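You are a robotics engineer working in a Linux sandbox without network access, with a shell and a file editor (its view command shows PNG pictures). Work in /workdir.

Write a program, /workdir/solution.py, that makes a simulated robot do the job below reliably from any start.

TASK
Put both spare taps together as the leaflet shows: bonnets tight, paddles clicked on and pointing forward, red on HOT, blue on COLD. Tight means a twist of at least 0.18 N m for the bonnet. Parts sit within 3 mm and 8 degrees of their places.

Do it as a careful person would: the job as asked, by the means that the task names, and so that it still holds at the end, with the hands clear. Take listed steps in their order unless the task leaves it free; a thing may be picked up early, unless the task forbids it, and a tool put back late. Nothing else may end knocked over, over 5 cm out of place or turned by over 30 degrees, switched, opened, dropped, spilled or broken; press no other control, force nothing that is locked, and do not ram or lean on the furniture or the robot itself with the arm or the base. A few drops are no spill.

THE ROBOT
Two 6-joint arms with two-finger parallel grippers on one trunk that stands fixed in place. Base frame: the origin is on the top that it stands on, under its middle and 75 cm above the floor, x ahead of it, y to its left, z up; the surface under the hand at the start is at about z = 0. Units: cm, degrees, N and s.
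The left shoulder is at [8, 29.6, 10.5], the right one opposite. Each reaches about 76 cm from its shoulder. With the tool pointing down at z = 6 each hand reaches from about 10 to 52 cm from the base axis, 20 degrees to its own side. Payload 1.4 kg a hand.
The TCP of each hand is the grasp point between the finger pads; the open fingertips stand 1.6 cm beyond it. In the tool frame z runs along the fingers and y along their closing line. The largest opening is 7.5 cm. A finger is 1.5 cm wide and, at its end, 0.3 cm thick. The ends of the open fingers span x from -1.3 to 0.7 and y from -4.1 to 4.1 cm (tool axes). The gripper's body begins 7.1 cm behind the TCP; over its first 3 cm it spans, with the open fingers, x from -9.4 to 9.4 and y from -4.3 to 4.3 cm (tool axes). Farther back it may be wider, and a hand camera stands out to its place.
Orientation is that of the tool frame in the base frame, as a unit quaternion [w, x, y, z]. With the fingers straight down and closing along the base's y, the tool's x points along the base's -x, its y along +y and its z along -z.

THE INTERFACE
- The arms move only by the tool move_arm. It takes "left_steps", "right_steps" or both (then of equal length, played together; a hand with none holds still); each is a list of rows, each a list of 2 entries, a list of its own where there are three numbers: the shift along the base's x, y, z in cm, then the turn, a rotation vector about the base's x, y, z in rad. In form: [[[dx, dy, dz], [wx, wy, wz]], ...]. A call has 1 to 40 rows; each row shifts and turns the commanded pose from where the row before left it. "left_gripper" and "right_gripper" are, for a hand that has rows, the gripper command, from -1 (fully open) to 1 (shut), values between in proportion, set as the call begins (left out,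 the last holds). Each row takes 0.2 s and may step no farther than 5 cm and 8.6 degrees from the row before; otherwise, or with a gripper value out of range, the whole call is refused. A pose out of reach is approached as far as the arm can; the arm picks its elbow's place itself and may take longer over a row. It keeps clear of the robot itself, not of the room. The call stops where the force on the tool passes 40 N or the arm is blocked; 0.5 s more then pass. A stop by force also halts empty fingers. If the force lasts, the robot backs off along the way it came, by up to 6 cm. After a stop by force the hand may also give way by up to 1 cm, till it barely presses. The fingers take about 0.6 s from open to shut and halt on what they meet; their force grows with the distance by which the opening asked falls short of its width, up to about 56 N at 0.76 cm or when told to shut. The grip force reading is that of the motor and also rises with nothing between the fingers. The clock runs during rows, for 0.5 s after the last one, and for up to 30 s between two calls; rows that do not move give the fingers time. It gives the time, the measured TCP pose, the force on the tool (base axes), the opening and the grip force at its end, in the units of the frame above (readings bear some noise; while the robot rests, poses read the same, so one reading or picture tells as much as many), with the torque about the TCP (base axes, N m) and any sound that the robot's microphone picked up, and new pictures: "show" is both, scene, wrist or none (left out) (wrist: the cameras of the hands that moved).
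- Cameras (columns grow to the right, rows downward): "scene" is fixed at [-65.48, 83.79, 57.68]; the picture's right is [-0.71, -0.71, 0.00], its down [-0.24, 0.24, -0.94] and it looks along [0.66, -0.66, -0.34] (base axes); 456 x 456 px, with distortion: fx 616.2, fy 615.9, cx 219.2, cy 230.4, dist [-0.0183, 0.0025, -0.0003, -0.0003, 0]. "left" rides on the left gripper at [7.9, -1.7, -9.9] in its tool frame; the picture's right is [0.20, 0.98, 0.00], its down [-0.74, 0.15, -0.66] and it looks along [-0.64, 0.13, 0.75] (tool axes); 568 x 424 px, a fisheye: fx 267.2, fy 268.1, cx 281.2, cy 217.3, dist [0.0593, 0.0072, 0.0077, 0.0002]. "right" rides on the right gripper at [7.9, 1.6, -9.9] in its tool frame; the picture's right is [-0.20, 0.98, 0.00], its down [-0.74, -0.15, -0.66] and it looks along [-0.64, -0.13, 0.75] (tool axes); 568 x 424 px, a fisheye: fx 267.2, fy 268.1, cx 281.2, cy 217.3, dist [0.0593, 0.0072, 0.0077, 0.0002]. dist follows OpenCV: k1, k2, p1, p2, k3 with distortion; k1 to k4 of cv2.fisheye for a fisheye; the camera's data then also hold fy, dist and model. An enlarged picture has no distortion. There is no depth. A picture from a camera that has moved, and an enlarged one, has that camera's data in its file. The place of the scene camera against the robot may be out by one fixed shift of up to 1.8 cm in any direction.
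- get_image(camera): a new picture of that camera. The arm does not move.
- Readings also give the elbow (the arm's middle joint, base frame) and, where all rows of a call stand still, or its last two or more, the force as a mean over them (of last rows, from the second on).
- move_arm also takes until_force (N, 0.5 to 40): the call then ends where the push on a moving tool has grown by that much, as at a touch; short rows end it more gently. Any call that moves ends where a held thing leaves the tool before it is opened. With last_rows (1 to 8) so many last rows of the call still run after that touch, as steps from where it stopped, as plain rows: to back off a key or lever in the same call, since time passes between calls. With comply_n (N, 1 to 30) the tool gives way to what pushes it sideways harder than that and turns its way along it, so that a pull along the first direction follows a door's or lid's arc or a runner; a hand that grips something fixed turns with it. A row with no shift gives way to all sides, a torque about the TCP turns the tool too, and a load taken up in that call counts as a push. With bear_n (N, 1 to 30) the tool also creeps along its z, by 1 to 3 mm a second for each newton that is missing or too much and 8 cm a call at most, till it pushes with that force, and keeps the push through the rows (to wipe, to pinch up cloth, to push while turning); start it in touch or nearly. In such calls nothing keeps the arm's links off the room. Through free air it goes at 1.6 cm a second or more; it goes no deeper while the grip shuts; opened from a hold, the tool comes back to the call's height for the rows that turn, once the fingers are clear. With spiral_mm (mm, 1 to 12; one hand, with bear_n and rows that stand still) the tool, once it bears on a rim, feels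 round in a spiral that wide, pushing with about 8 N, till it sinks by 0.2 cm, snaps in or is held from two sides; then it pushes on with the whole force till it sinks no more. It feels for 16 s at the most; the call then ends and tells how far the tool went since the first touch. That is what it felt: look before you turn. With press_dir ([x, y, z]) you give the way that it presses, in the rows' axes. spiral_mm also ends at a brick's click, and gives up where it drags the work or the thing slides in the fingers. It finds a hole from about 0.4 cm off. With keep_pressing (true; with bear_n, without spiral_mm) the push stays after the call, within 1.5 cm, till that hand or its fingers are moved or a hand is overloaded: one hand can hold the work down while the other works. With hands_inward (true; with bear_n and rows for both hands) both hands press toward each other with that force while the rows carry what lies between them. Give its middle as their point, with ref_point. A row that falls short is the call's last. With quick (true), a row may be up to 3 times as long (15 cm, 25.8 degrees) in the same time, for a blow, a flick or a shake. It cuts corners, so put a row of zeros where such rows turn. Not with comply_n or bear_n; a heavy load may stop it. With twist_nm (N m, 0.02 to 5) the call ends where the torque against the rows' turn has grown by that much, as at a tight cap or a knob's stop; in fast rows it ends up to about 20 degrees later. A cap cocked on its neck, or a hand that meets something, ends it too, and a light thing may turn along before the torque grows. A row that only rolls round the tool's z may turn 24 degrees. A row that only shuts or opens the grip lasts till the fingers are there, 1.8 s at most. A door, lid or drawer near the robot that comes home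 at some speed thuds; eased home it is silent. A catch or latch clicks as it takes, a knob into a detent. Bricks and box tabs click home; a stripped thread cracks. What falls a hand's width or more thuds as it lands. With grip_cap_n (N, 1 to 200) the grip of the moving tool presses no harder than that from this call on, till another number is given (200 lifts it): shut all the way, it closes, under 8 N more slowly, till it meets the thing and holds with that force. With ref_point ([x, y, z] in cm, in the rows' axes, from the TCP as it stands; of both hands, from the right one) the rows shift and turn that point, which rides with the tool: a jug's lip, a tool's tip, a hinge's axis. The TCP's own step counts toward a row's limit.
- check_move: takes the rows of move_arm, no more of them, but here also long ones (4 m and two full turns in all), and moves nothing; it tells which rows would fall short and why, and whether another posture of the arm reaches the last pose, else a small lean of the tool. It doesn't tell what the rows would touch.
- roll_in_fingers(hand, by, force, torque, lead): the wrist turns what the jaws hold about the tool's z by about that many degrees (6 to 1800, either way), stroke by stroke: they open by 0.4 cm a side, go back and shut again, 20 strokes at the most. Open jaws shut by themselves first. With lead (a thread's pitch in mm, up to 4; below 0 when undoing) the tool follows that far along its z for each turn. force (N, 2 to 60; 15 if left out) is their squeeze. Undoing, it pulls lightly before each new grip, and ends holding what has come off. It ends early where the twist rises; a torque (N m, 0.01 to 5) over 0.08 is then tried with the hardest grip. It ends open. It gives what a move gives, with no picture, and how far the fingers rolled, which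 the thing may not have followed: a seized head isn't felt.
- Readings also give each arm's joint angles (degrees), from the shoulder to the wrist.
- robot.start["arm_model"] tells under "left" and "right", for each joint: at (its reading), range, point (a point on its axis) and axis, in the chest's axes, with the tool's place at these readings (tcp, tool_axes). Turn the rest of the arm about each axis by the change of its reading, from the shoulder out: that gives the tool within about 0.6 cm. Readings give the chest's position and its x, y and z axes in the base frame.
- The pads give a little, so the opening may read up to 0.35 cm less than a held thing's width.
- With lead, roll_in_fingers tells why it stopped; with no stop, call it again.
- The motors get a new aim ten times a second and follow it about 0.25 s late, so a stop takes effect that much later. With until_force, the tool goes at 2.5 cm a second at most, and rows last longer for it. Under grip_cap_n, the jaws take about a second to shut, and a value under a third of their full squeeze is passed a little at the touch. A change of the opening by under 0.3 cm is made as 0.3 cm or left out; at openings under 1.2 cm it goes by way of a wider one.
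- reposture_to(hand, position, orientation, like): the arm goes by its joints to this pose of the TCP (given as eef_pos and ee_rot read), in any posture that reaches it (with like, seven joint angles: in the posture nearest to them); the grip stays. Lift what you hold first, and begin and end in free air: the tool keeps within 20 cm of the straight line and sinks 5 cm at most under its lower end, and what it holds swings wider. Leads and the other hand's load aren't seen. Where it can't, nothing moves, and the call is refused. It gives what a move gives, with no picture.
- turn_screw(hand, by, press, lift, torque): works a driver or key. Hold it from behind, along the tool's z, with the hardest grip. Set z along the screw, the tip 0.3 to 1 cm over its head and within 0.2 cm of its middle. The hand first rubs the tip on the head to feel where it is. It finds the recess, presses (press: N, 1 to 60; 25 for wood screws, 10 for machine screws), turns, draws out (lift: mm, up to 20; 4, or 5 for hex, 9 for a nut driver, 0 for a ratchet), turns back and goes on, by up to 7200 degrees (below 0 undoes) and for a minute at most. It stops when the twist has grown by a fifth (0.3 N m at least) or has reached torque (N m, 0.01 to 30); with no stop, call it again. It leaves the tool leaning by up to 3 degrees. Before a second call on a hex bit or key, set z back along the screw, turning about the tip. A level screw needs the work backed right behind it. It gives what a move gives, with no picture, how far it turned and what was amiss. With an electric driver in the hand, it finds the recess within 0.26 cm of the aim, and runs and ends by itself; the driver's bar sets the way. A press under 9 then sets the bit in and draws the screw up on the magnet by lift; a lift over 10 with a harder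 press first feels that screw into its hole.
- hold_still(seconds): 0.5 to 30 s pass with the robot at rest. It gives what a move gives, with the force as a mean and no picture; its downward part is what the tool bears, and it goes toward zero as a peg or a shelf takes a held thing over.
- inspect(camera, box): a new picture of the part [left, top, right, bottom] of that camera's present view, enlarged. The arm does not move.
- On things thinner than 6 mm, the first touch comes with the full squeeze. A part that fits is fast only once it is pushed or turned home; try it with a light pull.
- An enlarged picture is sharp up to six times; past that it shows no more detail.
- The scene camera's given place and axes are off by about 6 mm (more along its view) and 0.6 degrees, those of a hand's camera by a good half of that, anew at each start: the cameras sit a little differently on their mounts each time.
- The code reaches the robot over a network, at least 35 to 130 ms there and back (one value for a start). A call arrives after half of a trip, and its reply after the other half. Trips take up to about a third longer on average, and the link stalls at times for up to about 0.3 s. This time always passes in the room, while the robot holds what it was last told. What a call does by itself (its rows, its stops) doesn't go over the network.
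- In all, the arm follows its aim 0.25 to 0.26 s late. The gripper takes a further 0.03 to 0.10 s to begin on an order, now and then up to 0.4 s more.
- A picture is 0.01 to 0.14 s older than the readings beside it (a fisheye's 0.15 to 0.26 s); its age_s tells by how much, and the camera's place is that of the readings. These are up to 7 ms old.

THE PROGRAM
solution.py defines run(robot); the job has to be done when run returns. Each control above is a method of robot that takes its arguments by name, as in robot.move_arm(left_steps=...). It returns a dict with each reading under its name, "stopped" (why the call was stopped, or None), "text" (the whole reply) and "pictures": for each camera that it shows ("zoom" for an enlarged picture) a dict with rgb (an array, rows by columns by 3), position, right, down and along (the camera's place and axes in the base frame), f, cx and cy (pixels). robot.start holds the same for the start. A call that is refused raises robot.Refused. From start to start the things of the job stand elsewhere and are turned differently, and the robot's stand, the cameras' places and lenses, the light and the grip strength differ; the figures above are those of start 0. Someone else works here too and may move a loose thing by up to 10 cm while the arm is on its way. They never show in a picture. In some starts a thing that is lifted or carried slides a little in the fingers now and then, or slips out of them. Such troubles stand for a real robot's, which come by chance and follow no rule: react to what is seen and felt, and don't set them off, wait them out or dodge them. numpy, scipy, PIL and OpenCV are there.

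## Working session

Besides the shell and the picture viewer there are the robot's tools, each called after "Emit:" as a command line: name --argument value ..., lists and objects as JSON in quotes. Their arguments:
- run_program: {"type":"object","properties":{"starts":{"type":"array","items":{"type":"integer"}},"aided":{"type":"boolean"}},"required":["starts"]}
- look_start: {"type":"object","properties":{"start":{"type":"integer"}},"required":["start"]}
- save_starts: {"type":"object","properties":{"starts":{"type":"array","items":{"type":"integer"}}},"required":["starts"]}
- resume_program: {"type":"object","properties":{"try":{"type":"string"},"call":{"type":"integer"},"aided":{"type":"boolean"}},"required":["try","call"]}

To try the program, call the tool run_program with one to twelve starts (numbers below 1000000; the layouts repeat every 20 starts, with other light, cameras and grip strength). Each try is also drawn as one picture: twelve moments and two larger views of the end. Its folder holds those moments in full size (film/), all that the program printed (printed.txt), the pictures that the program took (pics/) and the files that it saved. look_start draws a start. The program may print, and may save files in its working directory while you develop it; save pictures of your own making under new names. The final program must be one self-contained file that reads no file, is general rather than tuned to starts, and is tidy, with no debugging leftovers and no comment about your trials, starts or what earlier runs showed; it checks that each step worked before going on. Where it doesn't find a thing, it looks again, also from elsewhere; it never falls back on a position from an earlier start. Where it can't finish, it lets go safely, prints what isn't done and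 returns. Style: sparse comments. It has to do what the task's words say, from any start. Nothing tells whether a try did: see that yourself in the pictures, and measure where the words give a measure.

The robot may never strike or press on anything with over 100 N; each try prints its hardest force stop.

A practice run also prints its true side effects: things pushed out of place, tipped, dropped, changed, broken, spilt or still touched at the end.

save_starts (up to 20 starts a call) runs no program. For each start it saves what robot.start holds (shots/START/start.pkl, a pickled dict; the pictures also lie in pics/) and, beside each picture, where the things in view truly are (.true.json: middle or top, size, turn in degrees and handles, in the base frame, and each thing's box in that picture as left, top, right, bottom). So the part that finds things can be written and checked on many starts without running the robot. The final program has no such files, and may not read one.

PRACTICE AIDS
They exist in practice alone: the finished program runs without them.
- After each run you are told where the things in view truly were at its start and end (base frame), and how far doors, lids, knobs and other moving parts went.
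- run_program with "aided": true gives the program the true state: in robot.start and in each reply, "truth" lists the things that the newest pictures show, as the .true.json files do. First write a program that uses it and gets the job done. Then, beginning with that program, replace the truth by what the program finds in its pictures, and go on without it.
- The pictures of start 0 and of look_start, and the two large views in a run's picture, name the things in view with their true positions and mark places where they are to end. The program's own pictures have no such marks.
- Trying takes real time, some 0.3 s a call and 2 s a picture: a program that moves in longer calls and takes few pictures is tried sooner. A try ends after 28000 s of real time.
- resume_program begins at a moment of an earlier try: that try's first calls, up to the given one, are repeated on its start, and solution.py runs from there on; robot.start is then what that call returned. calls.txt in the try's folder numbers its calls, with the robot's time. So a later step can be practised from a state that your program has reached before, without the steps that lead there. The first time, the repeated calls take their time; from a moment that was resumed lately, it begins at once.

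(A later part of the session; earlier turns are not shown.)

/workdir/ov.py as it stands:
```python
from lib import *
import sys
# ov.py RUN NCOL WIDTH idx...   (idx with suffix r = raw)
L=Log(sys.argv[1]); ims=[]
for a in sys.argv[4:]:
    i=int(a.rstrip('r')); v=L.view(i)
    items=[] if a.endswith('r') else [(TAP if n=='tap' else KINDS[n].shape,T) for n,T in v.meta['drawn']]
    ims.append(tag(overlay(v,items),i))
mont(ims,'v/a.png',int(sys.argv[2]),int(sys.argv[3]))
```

```bash
cd /workdir; cat src/e_scene.py; cat dev.py; cat lib.py
```

```text
# ---------------------------------------------------------------- the scene

def skin(walls):
    """Points all over round walls."""
    return np.vstack([ring(r, z, 0.3)[:, :3] for r, z0, z1 in walls for z in np.linspace(z0, z1, int((z1 - z0) / 0.6) + 2)])


class Kind:
    """A sort of thing. leans are those of its axis in the ways that it can rest; it rights itself from topple.

    The fingers hold it, width apart and with force, at the first of grips when it stands and at the second when it lies.
    Going onto a tap, its foot passes the height entry, halts at aim for the last looks, is safe to let go below
    guided, is lowered to release, and ends at seat.
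    """

    def __init__(self, name, shape, tint, leans=(0,), topple=18, width=0.0, force=0, grips=(0, 0), heights=(0,) * 5):
        self.name, self.shape, self.tint = name, shape, tint
        self.leans, self.topple = np.array(leans) * DEG, topple * DEG
        self.width, self.force, self.grips = width, force, grips
        self.entry, self.aim, self.guided, self.release, self.seat = heights
        self.round, self.firm = shape is not PADDLE, shape not in (CUP, SPRING)
        edges = shape.fixed[:, :3]
        self.height = edges[:, 2].max()
        self.middle = (edges.min(0) + edges.max(0)) / 2
        self.radius = norm(edges - self.middle).max()
        self.skin = np.vstack([skin(shape.walls), edges[::3], (0, 0, 0)])
        self.least = 0.26 if shape.wiry else 0.55
        self.gape = max(2.2, width + 1.1)

    def resting(self, R, point):
        """Its pose, turned by R, with its middle over a point and its lowest spot at that point's height."""
        return pose(R, point - np.r_[(R @ self.middle)[:2], (self.skin @ R[2]).min()])

    def settled(self, R, point):
        """Its pose once it has tipped from R into the nearest way to rest."""
        lean = angle(R[:, 2], UP)
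        tip = self.leans[np.abs(self.leans - lean).argmin()] - lean
        return self.resting(turn(tip * unit(np.cross(UP, R[:, 2]))) @ R, point)

    def postures(self, lean):
        span = 15 if self.round and np.sin(lean) < 0.1 else 180 if self.shape.wiry else 360
        return [turn(yaw * DEG * UP) @ turn([0, lean, 0]) for yaw in range(0, span, 15)]


KINDS = {kind.name: kind for kind in (
    Kind("seal cup", CUP, "orange", (0, 90, 180), 18, 1.9, 6, (1.6, 1.15), (RIM, 7.5, 6.65, 6.2, 4.7)),
    Kind("valve stem", STEM, "plain", (0, 100.7), 6, 0.6, 15, (3.15, 3.0), (RIM, 7.0, 5.95, 5.4, 5.55)),
    Kind("spring", SPRING, "plain", (0, 90), 18, 1.2, 8, (1.0, 1.0), (9.95, 10.3, 8.5, 7.3, 6.95)),
    Kind("bonnet", BONNET, "plain", (0, 90, 180), 18, 3.35, 25, (1.35, 1.4), (9.95, 8.4, 7.15, 6.6, 6.02)),
    Kind("red paddle", PADDLE, "red", (0, 164.4), 18, 1.8, 50, (0.72, 0.8), (9.95, 10.3, 9.15, 8.6, 8.7)),
    Kind("blue paddle", PADDLE, "blue", (0, 164.4), 18, 1.8, 50, (0.72, 0.8), (9.95, 10.3, 9.15, 8.6, 8.7)))}
STUDS = [(kind, pose(p=(-7.47, s * y, BOARD_TOP))) for s in (1, -1)
         for kind, y in ((Kind("socket", SOCKET, "green"), 19.45), (Kind("peg", PEG, "green"), 24.95))]


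class Thing:
    """score is how well its edges met a picture's on average; evidence also counts how many did, trust all sightings."""

    def __init__(self, kind, T, score=1.0, evidence=0.0):
        self.kind, self.T, self.score, self.evidence = kind, T, score, evidence
        self.trust, self.misses = evidence, 0

    @property
    def middle(self):
        return apply(self.T, self.kind.middle)

    @property
    def solids(self):
        return placed(self.T, self.kind.shape.solids)

    def same(self, other):
        return self.kind is other.kind and norm(self.middle - other.middle) < 0.8 + self.kind.radius / 2


def strongest(things):
    return max(filter(None, things), key=lambda thing: thing.evidence, default=None)


HOLDER_SKIN = np.vstack(
    [rectangle(-5, 5, -10, 10, z, 0.5, ANY)[:, :3] for z in (1.0, PLATE_TOP)]
    + [rectangle(2.9, 3.8, -8.5, 8.5, z, 0.5, ANY)[:, :3] for z in np.linspace(2.5, 5.85, 5)]
    + [at + np.vstack([skin([(1.35, 4.2, RIM), (1.65, 5.75, 6.05), (0.55, 2.6, 4.2)]),
                       rectangle(1.3, 3, -0.7, 0.7, 5.6, 0.4, ANY)[:, :3]]) for at in TAPS.values()])
BOARD_SKIN = rectangle(-12.5, 12.5, -28.95, 28.95, BOARD_TOP, 0.35, ANY)[:, :3]
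CAMERA = np.array([(7.9 - 0.65 * a + 0.76 * b, y, -9.95 + 0.76 * a + 0.65 * b)
                   for a in (1.0, -2.6) for b in (1.4, -1.4) for y in (3.3, -3.3)])
STALK = np.array(list(itertools.product((-7.5, 0), (-2.9, 2.9), (-10, -15))))
PALM_CORNERS = np.array(list(itertools.product((-9.4, 1.1), (-4.5, 4.5), (-10, -4.85))))
BODY = [PALM, hull(CAMERA), hull(np.vstack([STALK, CAMERA[4:]]))]
# What the arms keep off, in the board's axes: the leaning leaflet, the dispenser, its paddles, the wall.
KEEP_OFF = [hull([(x, y, z) for y in (-99, 99) for z in (0, 60) for x in (13.3 + 0.45 * z, 99)]),
            box(14.7, 99, 19.5, 99, -9, 99), box(12.5, 99, 28.5, 47.5, 17.5, 99), box(-99, 99, -99, -62, -9, 99)]
HOVER, LOW_HOVER = 4.5, 3.0


@functools.cache
def finger_sweep(narrow, wide):
    return [hull(np.vstack([(np.array(p) + [0, o / 2, 0]) * [1, s, 1] for o in (narrow, wide)]))
            for p in FINGER_PARTS for s in (1, -1)]


class Scene:
    """What is known to stand on the table."""

    def __init__(self, calibration):
        self.calibration = calibration
        self.holder_on_board = np.eye(4)
        self.things = []
        self.ghosts = []  # sightings that a closer look did not bear out
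        self.fitted = {name: [] for name in TAPS}

    @property
    def board(self):
        return self.calibration.board

    @property
    def holder(self):
        return self.board @ self.holder_on_board

    def tap(self, name):
        return self.holder @ pose(p=TAPS[name])

    def on_robot(self, points):
        """Which points of the table lie under the trunk or the arms' feet."""
        x, y = points[..., 0], np.abs(points[..., 1])
        return (x < 6.5) | ((x < 10.8) & (np.abs(y - 30) < 11))

    def seat(self, kind, name, height=None):
        return self.tap(name) @ pose(turn(np.pi * UP), (0, 0, kind.seat if height is None else height))

    def built(self):
        return [Thing(kind, self.seat(kind, name)) for name in TAPS for kind in self.fitted[name]]

    def lacking(self, kind):
        taps = {"red paddle": ["HOT"], "blue paddle": ["COLD"]}.get(kind.name, TAPS)
        return [name for name in taps if kind not in self.fitted[name]]

    def enter(self, thing, close):
        """Adds a sighting. It replaces what was thought to be there if it is from close by or clearer."""
        if thing.score < thing.kind.least + 0.15 and any(map(thing.same, self.ghosts)):
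            return
        twins = [t for t in self.things if thing.same(t) or norm(t.middle - thing.middle) < 1.0]
        best = thing if close else strongest([thing, *twins])
        same = [t for t in (thing, *twins) if t.kind is best.kind]
        best.trust, best.misses = sum(t.trust for t in same), max(t.misses for t in same)
        self.things = [t for t in self.things if t not in twins] + [best]

    def likeliest(self, kind, count):
        things = [t for t in self.things if t.kind is kind and t.misses < 3]
        return sorted(things, key=lambda t: -t.trust / (1 + t.misses))[:count]

    def loose(self):
        """The things on the map, less the faint ones beyond the number that is left of their kind."""
        return [t for t in self.things if t.score > t.kind.least + 0.2 or t in self.likeliest(t.kind, len(self.lacking(t.kind)))]

    def studs(self):
        return [Thing(kind, self.board @ T) for kind, T in STUDS]

    def landmarks(self):
        return Landmarks([TAG, moved(self.holder_on_board, LABELS)], solids=placed(self.holder_on_board, HOLDER_SOLIDS[1:]))

    def blocks(self):
        """The holder and what is fitted to it, as solids."""
        return placed(self.holder, HOLDER_SOLIDS) + [s for thing in self.built() for s in thing.solids]

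    def mouth(self, name, tap):
        """A tap's open body and what is fitted to it, as solids."""
        parts = [placed(shifted(tap, kind.seat * UP), kind.shape.solids) for kind in self.fitted[name]]
        return sum(parts, placed(tap, TAP_WALL))

    def obstacles(self, skip=None):
        things = [t for t in self.loose() + self.built() + self.studs() if t is not skip]
        fixed = [apply(self.holder, HOLDER_SKIN), apply(self.board, BOARD_SKIN)]
        return np.vstack(fixed + [apply(t.T, t.kind.skin) for t in things])

    def floor(self, points, grow=0.0):
        on_board = np.all(np.abs(apply(inv(self.board), points)[..., :2]) < np.add((12.5, 28.95), grow), -1)
        on_holder = np.all(np.abs(apply(inv(self.holder), points)[..., :2]) < np.add((5, 10), grow), -1)
        return np.where(on_holder, PLATE_TOP, BOARD_TOP * on_board)

    def grounded(self, point):
        return np.r_[point[:2], self.floor(point)]

    def bounds(self, arm, T):
        """The least clearance of a hand and wrist at T from the floor, the other arm's foot and the surroundings."""
        wrist = apply(T, WRIST)
        across = unit(np.cross(UP, wrist - arm.base))
        motor = wrist + 9.3 * unit(np.cross(T[:3, 2], across))
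        corners = np.vstack([apply(T, np.vstack([PALM_CORNERS, CAMERA])),
                             [motor + 3 * d for d in (across, -across, T[:3, 2], -T[:3, 2])]])
        return min(clearance(apply(inv(self.board), corners), KEEP_OFF), (corners[:, 2] - self.floor(corners, 0.5)).min() - 0.3,
                   norm(corners[:, :2] - arm.base[:2] * [1, -1]).min() - 8)

    def room(self, arm, T, points, fingers, load=()):
        """The least clearance of a hand at T, and of its load, from the points and the bounds."""
        room, near = min(self.bounds(arm, T), 2.0), apply(inv(T), points)
        near = near[(np.abs(near[:, 1]) < 7) & (np.abs(near[:, 0]) < 13) & (near[:, 2] < 8)]
        if not len(near):
            return room
        return min(room, clearance(near, [*fingers, *load]), clearance(near, BODY) - 0.4)

    def above(self, arm, T, rise=HOVER):
        """A pose raised by rise, or as far as the arm's reach and the bounds allow."""
        least = min(self.bounds(arm, T), 0.3) - 0.01
        raised = (shifted(T, d * UP) for d in np.arange(rise, 0, -0.3))
        return next((U for U in raised if arm.reaches(U, DEG) and self.bounds(arm, U) >= least), T)

# ---------------------------------------------------------------- DEV
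import pickle, time, traceback
np.set_printoptions(precision=2, suppress=True, linewidth=200)
LOG = []
TRACE = open("trace.txt", "w"); BLOB = open("blob.bin", "wb")
NOW = {"t": 0.0, "calls": 0, "job": None}
def say(*a):
    TRACE.write(f"[{len(LOG) - 1} c{NOW['calls']} {NOW['t']:.0f}s] " + " ".join(f"{x:.2f}" if isinstance(x, float) else str(x) for x in a) + "\n"); TRACE.flush()
_print = print
def print(*a, **k):
    say("PRINT", *a); _print(f"{NOW['t']:.0f}s", *[str(x)[:90] for x in a], **k)
def _pack(reply):
    r = dict(reply); pics = {}
    for k, p in (r.get("pictures") or {}).items():
        p = dict(p); png = cv2.imencode(".png", np.ascontiguousarray(p.pop("rgb")), [cv2.IMWRITE_PNG_COMPRESSION, 1])[1]
        p["at"] = (BLOB.tell(), len(png)); BLOB.write(png.tobytes()); BLOB.flush(); pics[k] = p
    r["pictures"] = pics
    return r
_call = Link.call
def _logged(self, name, **k):
    if not LOG: LOG.append(("start", {}, _pack(self.robot.start)))
    NOW["calls"] += 1
    try:
        r = _call(self, name, **k)
    except Trouble as e:
        LOG.append(("refused", k, {"why": str(e), "pictures": {}})); say("REFUSED", e); raise
    LOG.append((name, k, _pack(r)))
    NOW["t"] = self.last["time_s"]
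    if r.get("stopped") or r.get("heard"): say("  stop/heard:", str(r.get("stopped"))[:70], r.get("heard"))
    return r
Link.call = _logged
def note(tag, **k):
    LOG.append(("note", dict(k, tag=tag), {"pictures": {}}))
_view = Arm.view
def _noted(self, picture):
    v = _view(self, picture)
    if picture is not self.lens:
        v.index = len(LOG) - 1
        LOG[-1][2]["view"] = dict(arm=self.name, T=v.T.copy(), tool=self.pose, x=self.x.copy(), opening=self.opening, q=self.joints, read=self.read_pose, t=self.link.last['time_s'], held=self.held and (self.held.kind.name, self.held.T.copy()), state=NOW["job"] and _state(NOW["job"], False), drawn=[])
    return v
Arm.view = _noted
def _draw(view, name, T):
    LOG[view.index][2]["view"]["drawn"].append((name, T.copy()))
_see = Calibration.see_board
def _seen(self, arm, view, shape, blocks=(), guess=None):
    before = view.T.copy(); ok = _see(self, arm, view, shape, blocks, guess)
    e = gap(before @ inv(arm.mount()), arm.pose); ag = view.agreement(shape, self.board, blocks)
    LOG[view.index][2]["view"].update(T=view.T.copy(), tool=arm.pose, x=arm.x.copy(), board=self.board, ok=ok, moved=e, support=ag.mean(), n=len(ag))
    say("  board", view.index, arm.name, ok, float(ag.mean()), len(ag), "moved mm/deg", e[:3] * 10, e[3:] / DEG)
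    return ok
Calibration.see_board = _seen
def _pack_thing(t): return t and (t.kind.name, t.T.copy(), t.score, t.evidence, t.trust, t.misses)
def _unpack_thing(p):
    if not p: return None
    t = Thing(KINDS[p[0]], p[1], p[2], p[3]); t.trust, t.misses = p[4:]; return t
def _state(job, full=True):
    s = dict(place=job.calibration.place.copy(), things=[_pack_thing(t) for t in job.scene.things], fitted={n: [k.name for k in l] for n, l in job.scene.fitted.items()}, hob=job.scene.holder_on_board.copy())
    if full:
        s.update(x=[a.x for a in job.arms], held=[_pack_thing(a.held) for a in job.arms], shut=[a.shut for a in job.arms], P=job.calibration.P, tight=job.tight, calls=NOW["calls"],
                 last={k: v for k, v in job.link.last.items() if k != "pictures"}, start=NOW["start"], sweeps=job.sweeps, lost=job.lost)
    return s
def _restore(job, s):
    job.calibration.place = s["place"]; job.scene.things = [_unpack_thing(t) for t in s["things"]]; job.scene.holder_on_board = s["hob"]
    job.scene.fitted = {n: [KINDS[k] for k in l] for n, l in s["fitted"].items()}
    if "x" in s:
        job.calibration.P = s["P"]; job.tight = s["tight"]; job.sweeps = s["sweeps"]; job.lost = s["lost"]; job.link.last.update(s["last"]); NOW["calls"] = s["calls"]
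        for a, x, h, sh in zip(job.arms, s["x"], s["held"], s["shut"]): a.x, a.held, a.shut = x, _unpack_thing(h), sh; job.sightings[a] = 5
def _lean(T): return round(float(angle(T[:3, 2], UP) / DEG))
def _desc(t): return t and f"{t.kind.name} {t.middle} lean {_lean(t.T)} yaw {heading(t.T[:3, 0] if abs(t.T[2, 2]) > .5 else t.T[:3, 2]) / DEG:.0f} sc {t.score:.2f}"
def _wrap(owner, name, before=None, after=None):
    f = owner[name] if isinstance(owner, dict) else getattr(owner, name)
    def g(*a, **k):
        if before: before(*a, **k)
        r = f(*a, **k)
        if after: after(r, *a, **k)
        return r
    if isinstance(owner, dict): owner[name] = g
    else: setattr(owner, name, g)
_G = globals()
def _ck(job, action, *a):
    NOW["job"] = job; pickle.dump(_state(job), open(f"ck{NOW['calls']}.pkl", "wb")); say("==== insist", action.__name__, [job.due().name] if action.__name__ == "fit" else [x for x in a if not isinstance(x, np.ndarray)])
_wrap(Job, "insist", _ck)
_wrap(Job, "survey", None, lambda r, job, *a, **k: [say("  map", _desc(t), "trust", round(t.trust)) for t in job.scene.things])
def _step(s): return f"{s.arm.name} cost {s.cost:.1f} G {s.G[:3, 3]} yaw {yaw_of(s.G) / DEG:.0f} pitch {pitch_of(s.G) / DEG:.0f} {s.tap or ''}"
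_wrap(Job, "choose", None, lambda r, *a, **k: say(" choose", _step(r), _desc(r.source)))
_wrap(Job, "insert", lambda job, step: say(" insert", _step(step)))
_wrap(Job, "put_down", lambda job, step: say(" put_down", _step(step)))
_wrap(Job, "recover", lambda job: say(" recover"))
_wrap(Job, "search", lambda job, kind, *a: say(" search", kind.name))
def _after_relocate(r, view, scene, thing, reach):
    say("  relocate", view.index, _desc(r), r and (r.middle - thing.middle) * 10); _draw(view, thing.kind.name, (r or thing).T)
_wrap(_G, "relocate", None, _after_relocate)
def _after_sight(r, view, scene, *a):
    for t in r: _draw(view, t.kind.name, t.T)
    say("  sight", view.index, "; ".join(f"{t.kind.name} {t.score:.2f}" for t in r))
_wrap(_G, "sight", None, _after_sight)
def _before_held(view, arm, *a, **k): NOW["held"] = arm.held.T.copy()
def _after_held(r, view, arm, *a, **k):
    T = arm.held.T; d = gap(pose(p=apply(NOW["held"], arm.held.kind.middle)) @ pose(NOW["held"][:3, :3]), pose(p=arm.held.middle) @ pose(T[:3, :3]))
    say("  held", view.index, r, float(arm.held.score), "open", arm.opening, "mid", arm.held.middle, "moved", (arm.held.middle - apply(NOW["held"], arm.held.kind.middle)) * 10, rotvec(T[:3, :3] @ NOW["held"][:3, :3].T) / DEG); _draw(view, arm.held.kind.name, arm.pose @ T)
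_wrap(_G, "find_held", _before_held, _after_held)
def _after_tap(r, view, scene, name, tap, *a):
    arm = next(a for a in NOW["job"].arms if a.name == LOG[view.index][2]["view"]["arm"])
    if r is None:
        say("  tap", view.index, name, "NONE"); _draw(view, "tap", tap); return
    say("  tap", view.index, name, "moved", (r - tap)[:3, 3] * 10, "part", arm.held and (inv(r) @ arm.pose @ arm.held.T)[:3, 3] * 10, "lean", arm.held and (arm.pose @ arm.held.T)[:2, 2] / DEG); _draw(view, "tap", r)
_wrap(_G, "find_tap", None, _after_tap)
def _after_bonnet(r, view, name, tap):
    say("  bonnet", view.index, name, "moved", (r[0] - tap)[:3, 3] * 10, "height", float(r[1])); _draw(view, "tap", r[0]); _draw(view, "bonnet", shifted(r[0], r[1] * UP))
_wrap(_G, "find_bonnet", None, _after_bonnet)
def _after_on(r, view, scene, kind, name, tap):
    say("  on_tap", view.index, r and ((inv(tap) @ r.T)[:3, 3], round(float(r.score), 2), "lean", _lean(r.T), "yaw", round(float(heading(-(inv(tap) @ r.T)[:3, 0]) / DEG), 1)))
    if r: _draw(view, kind.name, r.T)
_wrap(_G, "find_on_tap", None, _after_on)
_wrap(Arm, "lower", None, lambda r, arm, *a, **k: say("  lower left", float(r), "z", float(arm.pose[2, 3]), "F", arm.reading("contact_force")))
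_wrap(Arm, "close", None, lambda r, arm, *a, **k: say("  close", arm.opening, arm.reading("finger_force"), "F", arm.reading("contact_force")))
def _before_ease(arm, asked):
    if 77 * DEG < arm.joints[3] < asked - 2 * DEG: say("  WRIST STOP", arm.name, arm.joints / DEG, "asked", float(asked / DEG), "offset", float(arm.x[3] / DEG))
_wrap(Arm, "ease_wrist", _before_ease)
def resume(robot, path):
    s = pickle.load(open(path, "rb")); NOW["start"] = s["start"]
    class R: start = s["start"]
    job = Job(R); job.link.robot = robot; _restore(job, s); NOW["job"] = job
    LOG.append(("start", {}, _pack(s["start"])))
    job.calibrate = lambda: None; first = job.survey
    def survey(*a, **k): job.survey = first
    if s["things"] or any(s["fitted"].values()): job.survey = survey
    return job
def dev_run(body, robot):
    t0 = time.time(); c0 = time.process_time(); NOW["start"] = robot.start
    try:
        body(robot)
    except Exception:
        say(traceback.format_exc()); _print(traceback.format_exc()[-600:])
    finally:
        print("real", round(time.time() - t0), "cpu", round(time.process_time() - c0), "calls", NOW["calls"])
        pickle.dump(LOG, open("log.pkl", "wb"))
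from tools import *
import glob
for f in sorted(glob.glob('/workdir/src/[a-z]_*.py')): exec(compile(open(f).read(),f,'exec'))
from mt import mont
def overlay(v,items,k=1,gam=.7):
    im=(255*(v.rgb[...,::-1]/255.)**gam).astype(np.uint8)
    im=cv2.resize(im,None,fx=k,fy=k,interpolation=cv2.INTER_CUBIC) if k!=1 else im.copy()
    for it in items:
        shape,T=it[:2]; _,uv,n=v.outline(shape,T,*it[2:])
        for p in uv: cv2.circle(im,tuple(np.round(((p+.5)*k-.5)*16).astype(int)),12,(0,255,255),-1,cv2.LINE_AA,4)
    return im
class FakeRobot:
    def __init__(s,start): s.start=start
class Log(list):
    def __init__(s,run):
        d=glob.glob(f'/workdir/runs/{run}*')[0] if not run.startswith('/') else run
        s.dir=d; super().__init__(pickle.load(open(d+'/log.pkl','rb')))
    def pic(s,i,key=None):
        ps=s[i][2]['pictures']; p=dict(ps[key] if key else list(ps.values())[0])
        if 'at' in p:
            with open(s.dir+'/blob.bin','rb') as f: f.seek(p['at'][0]); p['png']=np.frombuffer(f.read(p['at'][1]),np.uint8)
        if 'rgb' not in p: p['rgb']=cv2.imdecode(p['png'],1)
        return p
    def view(s,i):
        m=s[i][2]['view']; v=View(s.pic(i),m['T'].copy(),placed(m['tool'],hand_solids(m['opening']))); v.tool=m['tool']; v.meta=m; v.index=i; return v
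    def views(s): return [i for i,e in enumerate(s) if 'view' in e[2]]
    def notes(s,tag=None): return [(i,e[1]) for i,e in enumerate(s) if e[0]=='note' and (tag is None or e[1]['tag']==tag)]
    def start(s):
        r=dict(s[0][2]); r['pictures']={k:s.pic(0,k) for k in r['pictures']}; return r
def bgr(v,gam=.7): return (255*(v.rgb[...,::-1]/255.)**gam).astype(np.uint8)
def tag(im,t):
    im=np.ascontiguousarray(im); cv2.putText(im,str(t),(4,20),0,.7,(0,255,255),2); return im
def truths(L,upto=None):
    out={}
    for e in L[:upto]:
        t=e[2].get('truth') or []
        if isinstance(t,dict): t=sum((v['things'] if isinstance(v,dict) else v for v in t.values()),[])
        for th in t:
            l=out.setdefault(th['name'],[])
            if not any(norm(np.array(o['centre'])-th['centre'])<1 for o in l): l.append(th)
    return out
class Replay:
    class Refused(Exception): pass
    def __init__(s,L): s.L=L; s.i=0; s.start=L.start()
    def __getattr__(s,name):
        def call(**k):
            s.i+=1
            while s.L[s.i][0] in ('note',): s.i+=1
            assert s.L[s.i][0]==name,(s.i,name,s.L[s.i][0])
            r=dict(s.L[s.i][2]); r['pictures']={key:s.L.pic(s.i,key) for key in r['pictures']}; return r
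        return call
class _Cal:
    def __init__(s,p): s.place=p
    board=Calibration.board
def scene_of(st):
    sc=Scene(_Cal(st['place'])); sc.holder_on_board=st['hob']; sc.fitted={n:[KINDS[k] for k in l] for n,l in st['fitted'].items()}
    for p in st['things']:
        t=Thing(KINDS[p[0]],p[1],p[2],p[3]); t.trust,t.misses=p[4:]; sc.things.append(t)
    return sc
```

```bash
cd /workdir; timeout 100 python3 ov.py 031_start327 4 400 307 308 381 382 393 394 475 476 387r; ls -la v/a.png
```

```text
-rw-r--r-- 1 agent agent 1890730 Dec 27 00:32 v/a.png
```

View /workdir/v/a.png

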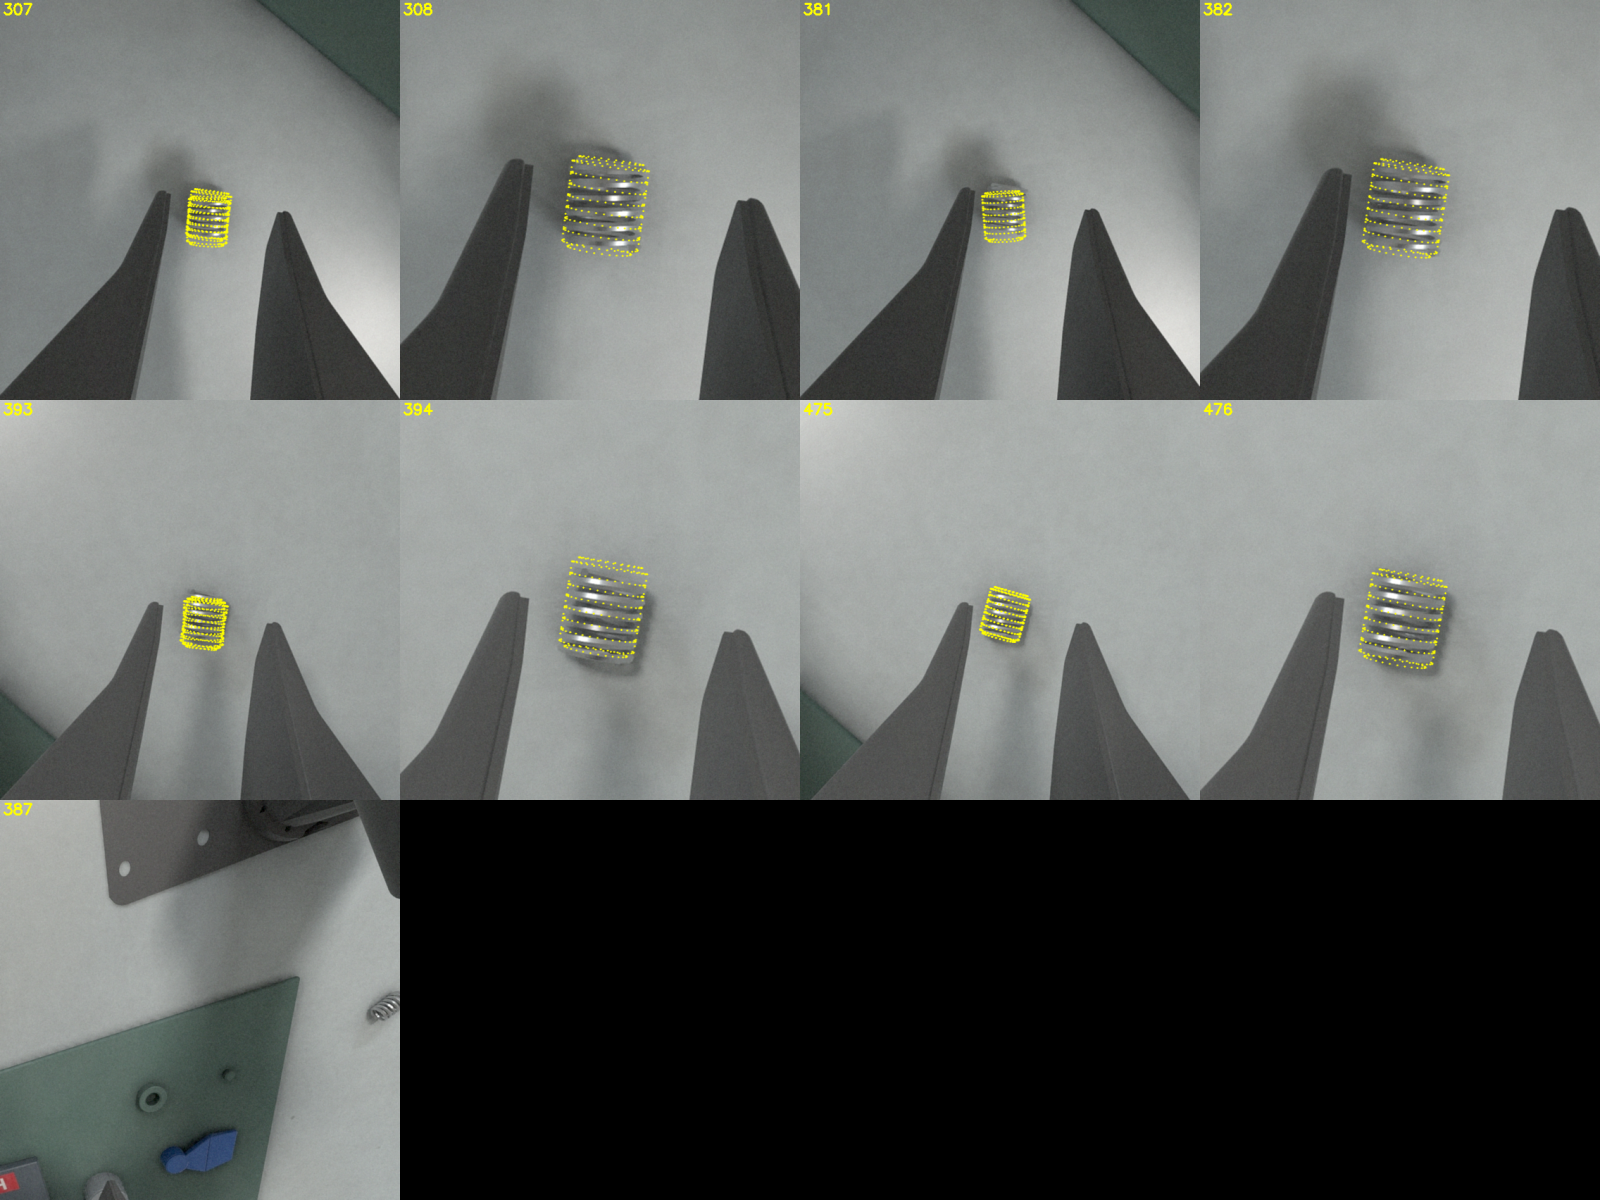

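```bash
cd /workdir; sed -n 1,221p src/c_vision.py
```

```text
# ---------------------------------------------------------------- vision

def chroma(rgb):
    grey = rgb.mean(-1, keepdims=True)
    return (rgb - grey) / (grey + 15)


class View:
    """A picture, its lens, the camera's pose T, and the solids that block its sight."""

    def __init__(self, picture, T, blocks=()):
        self.rgb = np.ascontiguousarray(picture["rgb"])
        self.size = np.array(self.rgb.shape[1::-1])
        self.f = np.array([picture["f"], picture.get("fy", picture["f"])])
        self.c = np.array([picture["cx"], picture["cy"]])
        self.fisheye = picture.get("model") == "fisheye"
        self.k = np.array(picture.get("dist", np.zeros(4)), float)
        self.T = T
        self.blocks = list(blocks)
        self.known = np.float32(0)  # the grain of edges that are explained already
        self.cache = {}

    @property
    def eye(self):
        return self.T[:3, 3]

    def bend(self, t):
        k, s = self.k, t * t
        if self.fisheye:
            return 1 + s * (k[0] + s * (k[1] + s * (k[2] + s * k[3])))
        return 1 + s * (k[0] + s * k[1])

    def project(self, P):
        V = (np.asarray(P, float) - self.eye) @ self.T[:3, :3]
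        r = np.hypot(V[..., 0], V[..., 1]) + 1e-9
        t = np.arctan2(r, V[..., 2]).clip(0, 1.5)
        if not self.fisheye:
            t = np.tan(t)
        return V[..., :2] * (t * self.bend(t) / r)[..., None] * self.f + self.c

    def ray(self, uv):
        m = (np.asarray(uv, float) - self.c) / self.f
        t = r = norm(m) + 1e-9
        for _ in range(10):
            t = r / self.bend(t)
        if not self.fisheye:
            t = np.arctan(t)
        return np.concatenate([m * (np.sin(t) / r)[..., None], np.cos(t)[..., None]], -1) @ self.T[:3, :3].T

    def on_plane(self, uv, z):
        d = self.ray(uv)
        return self.eye + d * ((z - self.eye[2]) / np.minimum(d[..., 2], -1e-3))[..., None]

    def inside(self, uv, margin=4):
        ok = np.all((uv > margin) & (uv < self.size - 1 - margin), -1)
        return ok & (norm(uv - self.c) < 1.13 * self.f[0] - margin) if self.fisheye else ok

    def scale(self, P):
        """Pixels per cm at a point."""
        side = unit(np.cross(P - self.eye, self.T[:3, 1])) * 0.1
        return 10 * norm(self.project(P + side) - self.project(P))

    def smooth(self, sigma):
        if sigma not in self.cache:
            self.cache[sigma] = cv2.GaussianBlur(self.rgb.astype(np.float32), (0, 0), sigma)
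        return self.cache[sigma]

    def sample(self, uv, sigma, image=None):
        uv = np.asarray(uv, np.float32)
        flat = uv.reshape(-1, uv.shape[-2], 2)
        image = self.smooth(sigma) if image is None else image
        got = cv2.remap(image, flat, None, cv2.INTER_LINEAR, borderMode=cv2.BORDER_REPLICATE)
        return got.reshape(uv.shape[:-1] + (-1,))

    def grain(self, sigma, fine=False):
        """Edge direction as a double angle, of length near 1 on an edge and near 0 elsewhere; or that of fine lines."""
        if (sigma, fine) not in self.cache:
            image = self.smooth(sigma) - self.smooth(2.5 * sigma) if fine else self.smooth(sigma)
            gx, gy = (cv2.Sobel(image, -1, i, 1 - i, scale=0.125) for i in (1, 0))
            xx, yy, xy = (gx * gx).mean(2), (gy * gy).mean(2), (gx * gy).mean(2)
            floor = 6 * np.median(xx + yy) + (0.7 / sigma) ** 2
            if fine:
                xx, yy, xy = (cv2.GaussianBlur(c, (0, 0), 1.5 * sigma) for c in (xx, yy, xy))
            grain = np.dstack([xx - yy, 2 * xy]) / (xx + yy + floor)[..., None]
            self.cache[sigma, fine] = grain - self.known * (grain * self.known).sum(2, keepdims=True).clip(0)
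        return self.cache[sigma, fine]

    def outline(self, shape, T, blocks=()):
        """The edge samples of a shape at pose T that this picture shows, with pixels and normals."""
        edges = shape.edges(apply(inv(T), self.eye))
        world = moved(T, edges)
        uv = self.project(world[:, :3])
        t = unit(self.project(world[:, :3] + 0.01 * world[:, 3:6]) - uv)
        ok = self.inside(uv)
        ok[ok] = ~hidden(world[ok, :3], self.eye, self.blocks + list(blocks), 0.06)
        return edges[ok], uv[ok], np.c_[t[ok, 1], -t[ok, 0]]

    def snap(self, kinds, uv, n, reach):
        """Offsets along the normals to the nearest good edges, and where there is one."""
        s = np.arange(-reach - 1.5, reach + 1.51, 0.5)
        along = uv[:, None] + s[:, None] * n[:, None]
        t = (n[:, ::-1] * [1, -1])[:, None] * (1 if self.fisheye else 2)
        rgb = sum(self.sample(along + k * t, 0.7 if self.fisheye else 0.9) for k in (-1, 0, 1)) / 3
        d = (rgb[:, 3:] - rgb[:, :-3]) / 1.5
        mixes = np.array([[1 / 3, 1 / 3, 1 / 3], [1, -0.5, -0.5], [-0.5, -0.5, 1], [0, 0, 0], [0, 0, 0]])
        g = np.where((kinds == ANY)[:, None], norm(d) / 3 ** 0.5, np.einsum("isc,ic->is", d, mixes[kinds.astype(int)]))
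        s = s[1:-2] + 0.25
        peak = (g[:, 1:-1] >= g[:, 2:]) & (g[:, 1:-1] > g[:, :-2]) & (g[:, 1:-1] > 1.3)
        merit = peak * np.sqrt(g[:, 1:-1].clip(0)) * np.exp(-0.5 * (s[1:-1] / (0.6 * reach)) ** 2)
        i, rows = merit.argmax(1) + 1, np.arange(len(uv))
        a, b, c = g[rows, i - 1], g[rows, i], g[rows, i + 1]
        return s[i] + 0.25 * (a - c) / np.minimum(a - 2 * b + c, -1e-6), peak.any(1)

    def agreement(self, shape, T, blocks=(), sigma=1.0):
        """For each edge sample of a shape, how well the picture follows it: up to 1."""
        edges, uv, n = self.outline(shape, T, blocks)
        if len(uv) < 12:
            return np.zeros(1)
        grain, fine = self.sample(uv, 0, self.grain(sigma, shape.wiry)), edges[:, 6] == TEXTURE
        if fine.any() and not shape.wiry:
            grain[fine] = self.sample(uv[fine], 0, self.grain(1.0, True))
        return grain[:, 0] * (n[:, 0] ** 2 - n[:, 1] ** 2) + grain[:, 1] * 2 * n[:, 0] * n[:, 1]

    def support(self, shape, T, blocks=(), sigma=1.0):
        return float(self.agreement(shape, T, blocks, sigma).mean())

    def tint(self, shape, T, blocks=()):
        """The median colour within a shape's outline, less its brightness."""
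        uv = self.outline(shape, T, blocks)[1]
        pairs = np.random.default_rng(0).integers(len(uv), size=(2, 150))
        return np.median(chroma(self.sample(uv[pairs].mean(0), 1.5)), 0)

    def slide(self, shape, T, reach, blocks=(), sigma=1.5):
        """The best shift in the picture, up to reach pixels, of a shape's outline, and its support."""
        _, uv, n = self.outline(shape, T, blocks)
        if len(uv) < 12:
            return np.zeros(2), 0.0
        reach, step = int(reach), max(1, int(sigma))
        key = (sigma, shape.wiry, reach)
        if key not in self.cache:
            self.cache[key] = [np.pad(c, reach) for c in cv2.split(self.grain(sigma, shape.wiry))]
        cos, sin = self.cache[key]
        skip = len(uv) // 160 + 1
        total = 0
        for (u, v), (a, b) in zip(np.round(uv[::skip]).astype(int), n[::skip].astype(np.float32)):
            cut = np.s_[v:v + 2 * reach + 1:step, u:u + 2 * reach + 1:step]
            total = total + cos[cut] * (a * a - b * b) + sin[cut] * (2 * a * b)
        v, u = np.unravel_index(total.argmax(), total.shape)
        return np.array([u, v]) * step - reach, float(total.max() / len(uv[::skip]))


def fit(views, shape, T, spread, reaches, blocks=(), prior=None):
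    """Draws a shape onto the edges in the views. spread is the doubt in the prior pose, in the shape's axes.

    Gives the pose and the information matrix of the edges.
    """
    prior = T if prior is None else prior
    weight = np.diag(1 / np.square(spread)) if np.ndim(spread) == 1 else np.linalg.inv(spread)
    info = np.zeros((6, 6))
    for reach in reaches:
        pairs = []
        for view in views:
            edges, uv, n = view.outline(shape, T, blocks)
            if len(uv) > 5:
                d, ok = view.snap(edges[:, 6], uv, n, reach)
                pairs.append((view, edges[ok, :3], (uv + d[:, None] * n)[ok], n[ok]))
        if not pairs:
            break

        def misses(at):
            return np.concatenate([((v.project(apply(at, P)) - uv) * n).sum(1) for v, P, uv, n in pairs])

        base = misses(T)
        J = np.array([misses(nudged(T, d * 1e-4)) - base for d in np.eye(6)]).T / 1e-4
        x, off = np.zeros(6), gap(prior, T)
        noise = 0.8 if views[0].fisheye else 2.0
        for _ in range(6):
            w = 1 / (1 + ((base + J @ x) / max(noise / 2.5, reach / 4)) ** 2) / noise ** 2
            info = J.T @ (w[:, None] * J)
            x = -np.linalg.solve(info + weight, J.T @ (w * base) + weight @ off)
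        T = nudged(T, x)
    return T, info


def swivel(view, shape, T, reach, blocks=()):
    """Turns a shape about the eye, by up to reach pixels, to where it meets the picture's edges best."""
    eye, axis = pose(p=view.eye), view.T[:3, 2]
    tries = [about(eye, a * axis) @ T for a in np.arange(-6, 6.1, 1.5) * DEG]
    (shift, _), T = max(((view.slide(shape, t, reach, blocks, 2.0), t) for t in tries), key=lambda pair: pair[0][1])
    uv = view.outline(shape, T, blocks)[1]
    if len(uv) < 12:
        return T
    R = Rotation.align_vectors(view.ray(uv + shift), view.ray(uv))[0].as_matrix()
    return eye @ pose(R) @ inv(eye) @ T


def find_labels(view, centre, span):
    """Looks for the HOT and COLD labels round a place. Gives their match (up to 1) and the holder's pose."""
    step = 0.25
    xs, ys = (np.arange(c - s, c + s, step) for c, s in zip(centre, np.add(span, 11)))
    points = np.dstack([*np.meshgrid(xs, ys, indexing="ij"), np.full((len(xs), len(ys)), PLATE_TOP)])
    uv = view.project(points)
    rgb = view.sample(uv, 0.7) * view.inside(uv)[..., None]
    tint = chroma(rgb)
    red, blue = (np.clip((c - 0.05) / 0.25, 0, 1).astype(np.float32) for c in (tint[..., 0], tint[..., 2] - 0.12))
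    a, b = np.meshgrid(*[np.arange(-11, 11, step)] * 2, indexing="ij")
    best = (0.0, None)
    for yaw in np.arange(-30, 31, 3) * DEG:
        x, y = np.cos(yaw) * a + np.sin(yaw) * b, np.cos(yaw) * b - np.sin(yaw) * a
        matches = []
        for image, s in ((red, 1), (blue, -1)):
            out = np.maximum(np.abs(x + 3.67) - 0.92, np.abs(y - 5 * s) - 2.8)
            core, rim = out < 0, (out > 0.3) & (out < 1.2)
            matches.append(cv2.matchTemplate(image, (core / core.sum() - rim / rim.sum()).astype(np.float32), cv2.TM_CCORR))
        match = np.sqrt(matches[0].clip(0) * matches[1].clip(0))
        if match.max() > best[0]:
            i, j = np.unravel_index(match.argmax(), match.shape)
            best = (float(match.max()), pose(turn(yaw * UP), (xs[i] + 11, ys[j] + 11, 0)))
    return best
```

```bash
cd /workdir; grep -h "relocate.*spring\|relocate [0-9]* None" runs/02[67]_*/trace.txt runs/031_*/trace.txt | awk '{ for(i=1;i<=NF;i++) if($i=="sc") {s=$(i+1)}; for(i=1;i<=NF;i++) if($i=="lean") {l=$(i+1)}; if ($0 ~ /None/) print "None"; else print (l>45&&l<135?"lying":"stand"), s }' | sort | uniq -c | awk '{printf "%s:%s%s  ", $1,$2,$3} END {print ""}'; grep -c "is not where it was" runs/02[67]_*/trace.txt runs/031_*/trace.txt | grep -v ":0"; cat ov.py; grep -n "SPRING" src/b_shapes.py
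```

```text
16:None  3:lying0.31  2:lying0.32  1:lying0.33  2:lying0.34  1:lying0.35  1:lying0.37  2:lying0.38  1:stand0.47  1:stand0.48  1:stand0.49  1:stand0.50  1:stand0.51  2:stand0.52  6:stand0.54  6:stand0.55  4:stand0.56  3:stand0.57  5:stand0.58  4:stand0.59  4:stand0.60  9:stand0.61  8:stand0.62  4:stand0.63  9:stand0.64  10:stand0.65  4:stand0.66  7:stand0.67  7:stand0.68  9:stand0.69  4:stand0.70  9:stand0.71  10:stand0.72  13:stand0.73  7:stand0.74  8:stand0.75  4:stand0.76  7:stand0.77  4:stand0.78  3:stand0.79  
runs/027_start294/trace.txt:1
runs/031_start310/trace.txt:1
runs/031_start327/trace.txt:12
from lib import *
import sys
# ov.py RUN NCOL WIDTH idx...   (idx with suffix r = raw)
L=Log(sys.argv[1]); ims=[]
for a in sys.argv[4:]:
    i=int(a.rstrip('r')); v=L.view(i)
    items=[] if a.endswith('r') else [(TAP if n=='tap' else KINDS[n].shape,T) for n,T in v.meta['drawn']]
    ims.append(tag(overlay(v,items),i))
mont(ims,'v/a.png',int(sys.argv[2]),int(sys.argv[3]))
163:SPRING = Coil(0.595, 0.46, 1.42)
```

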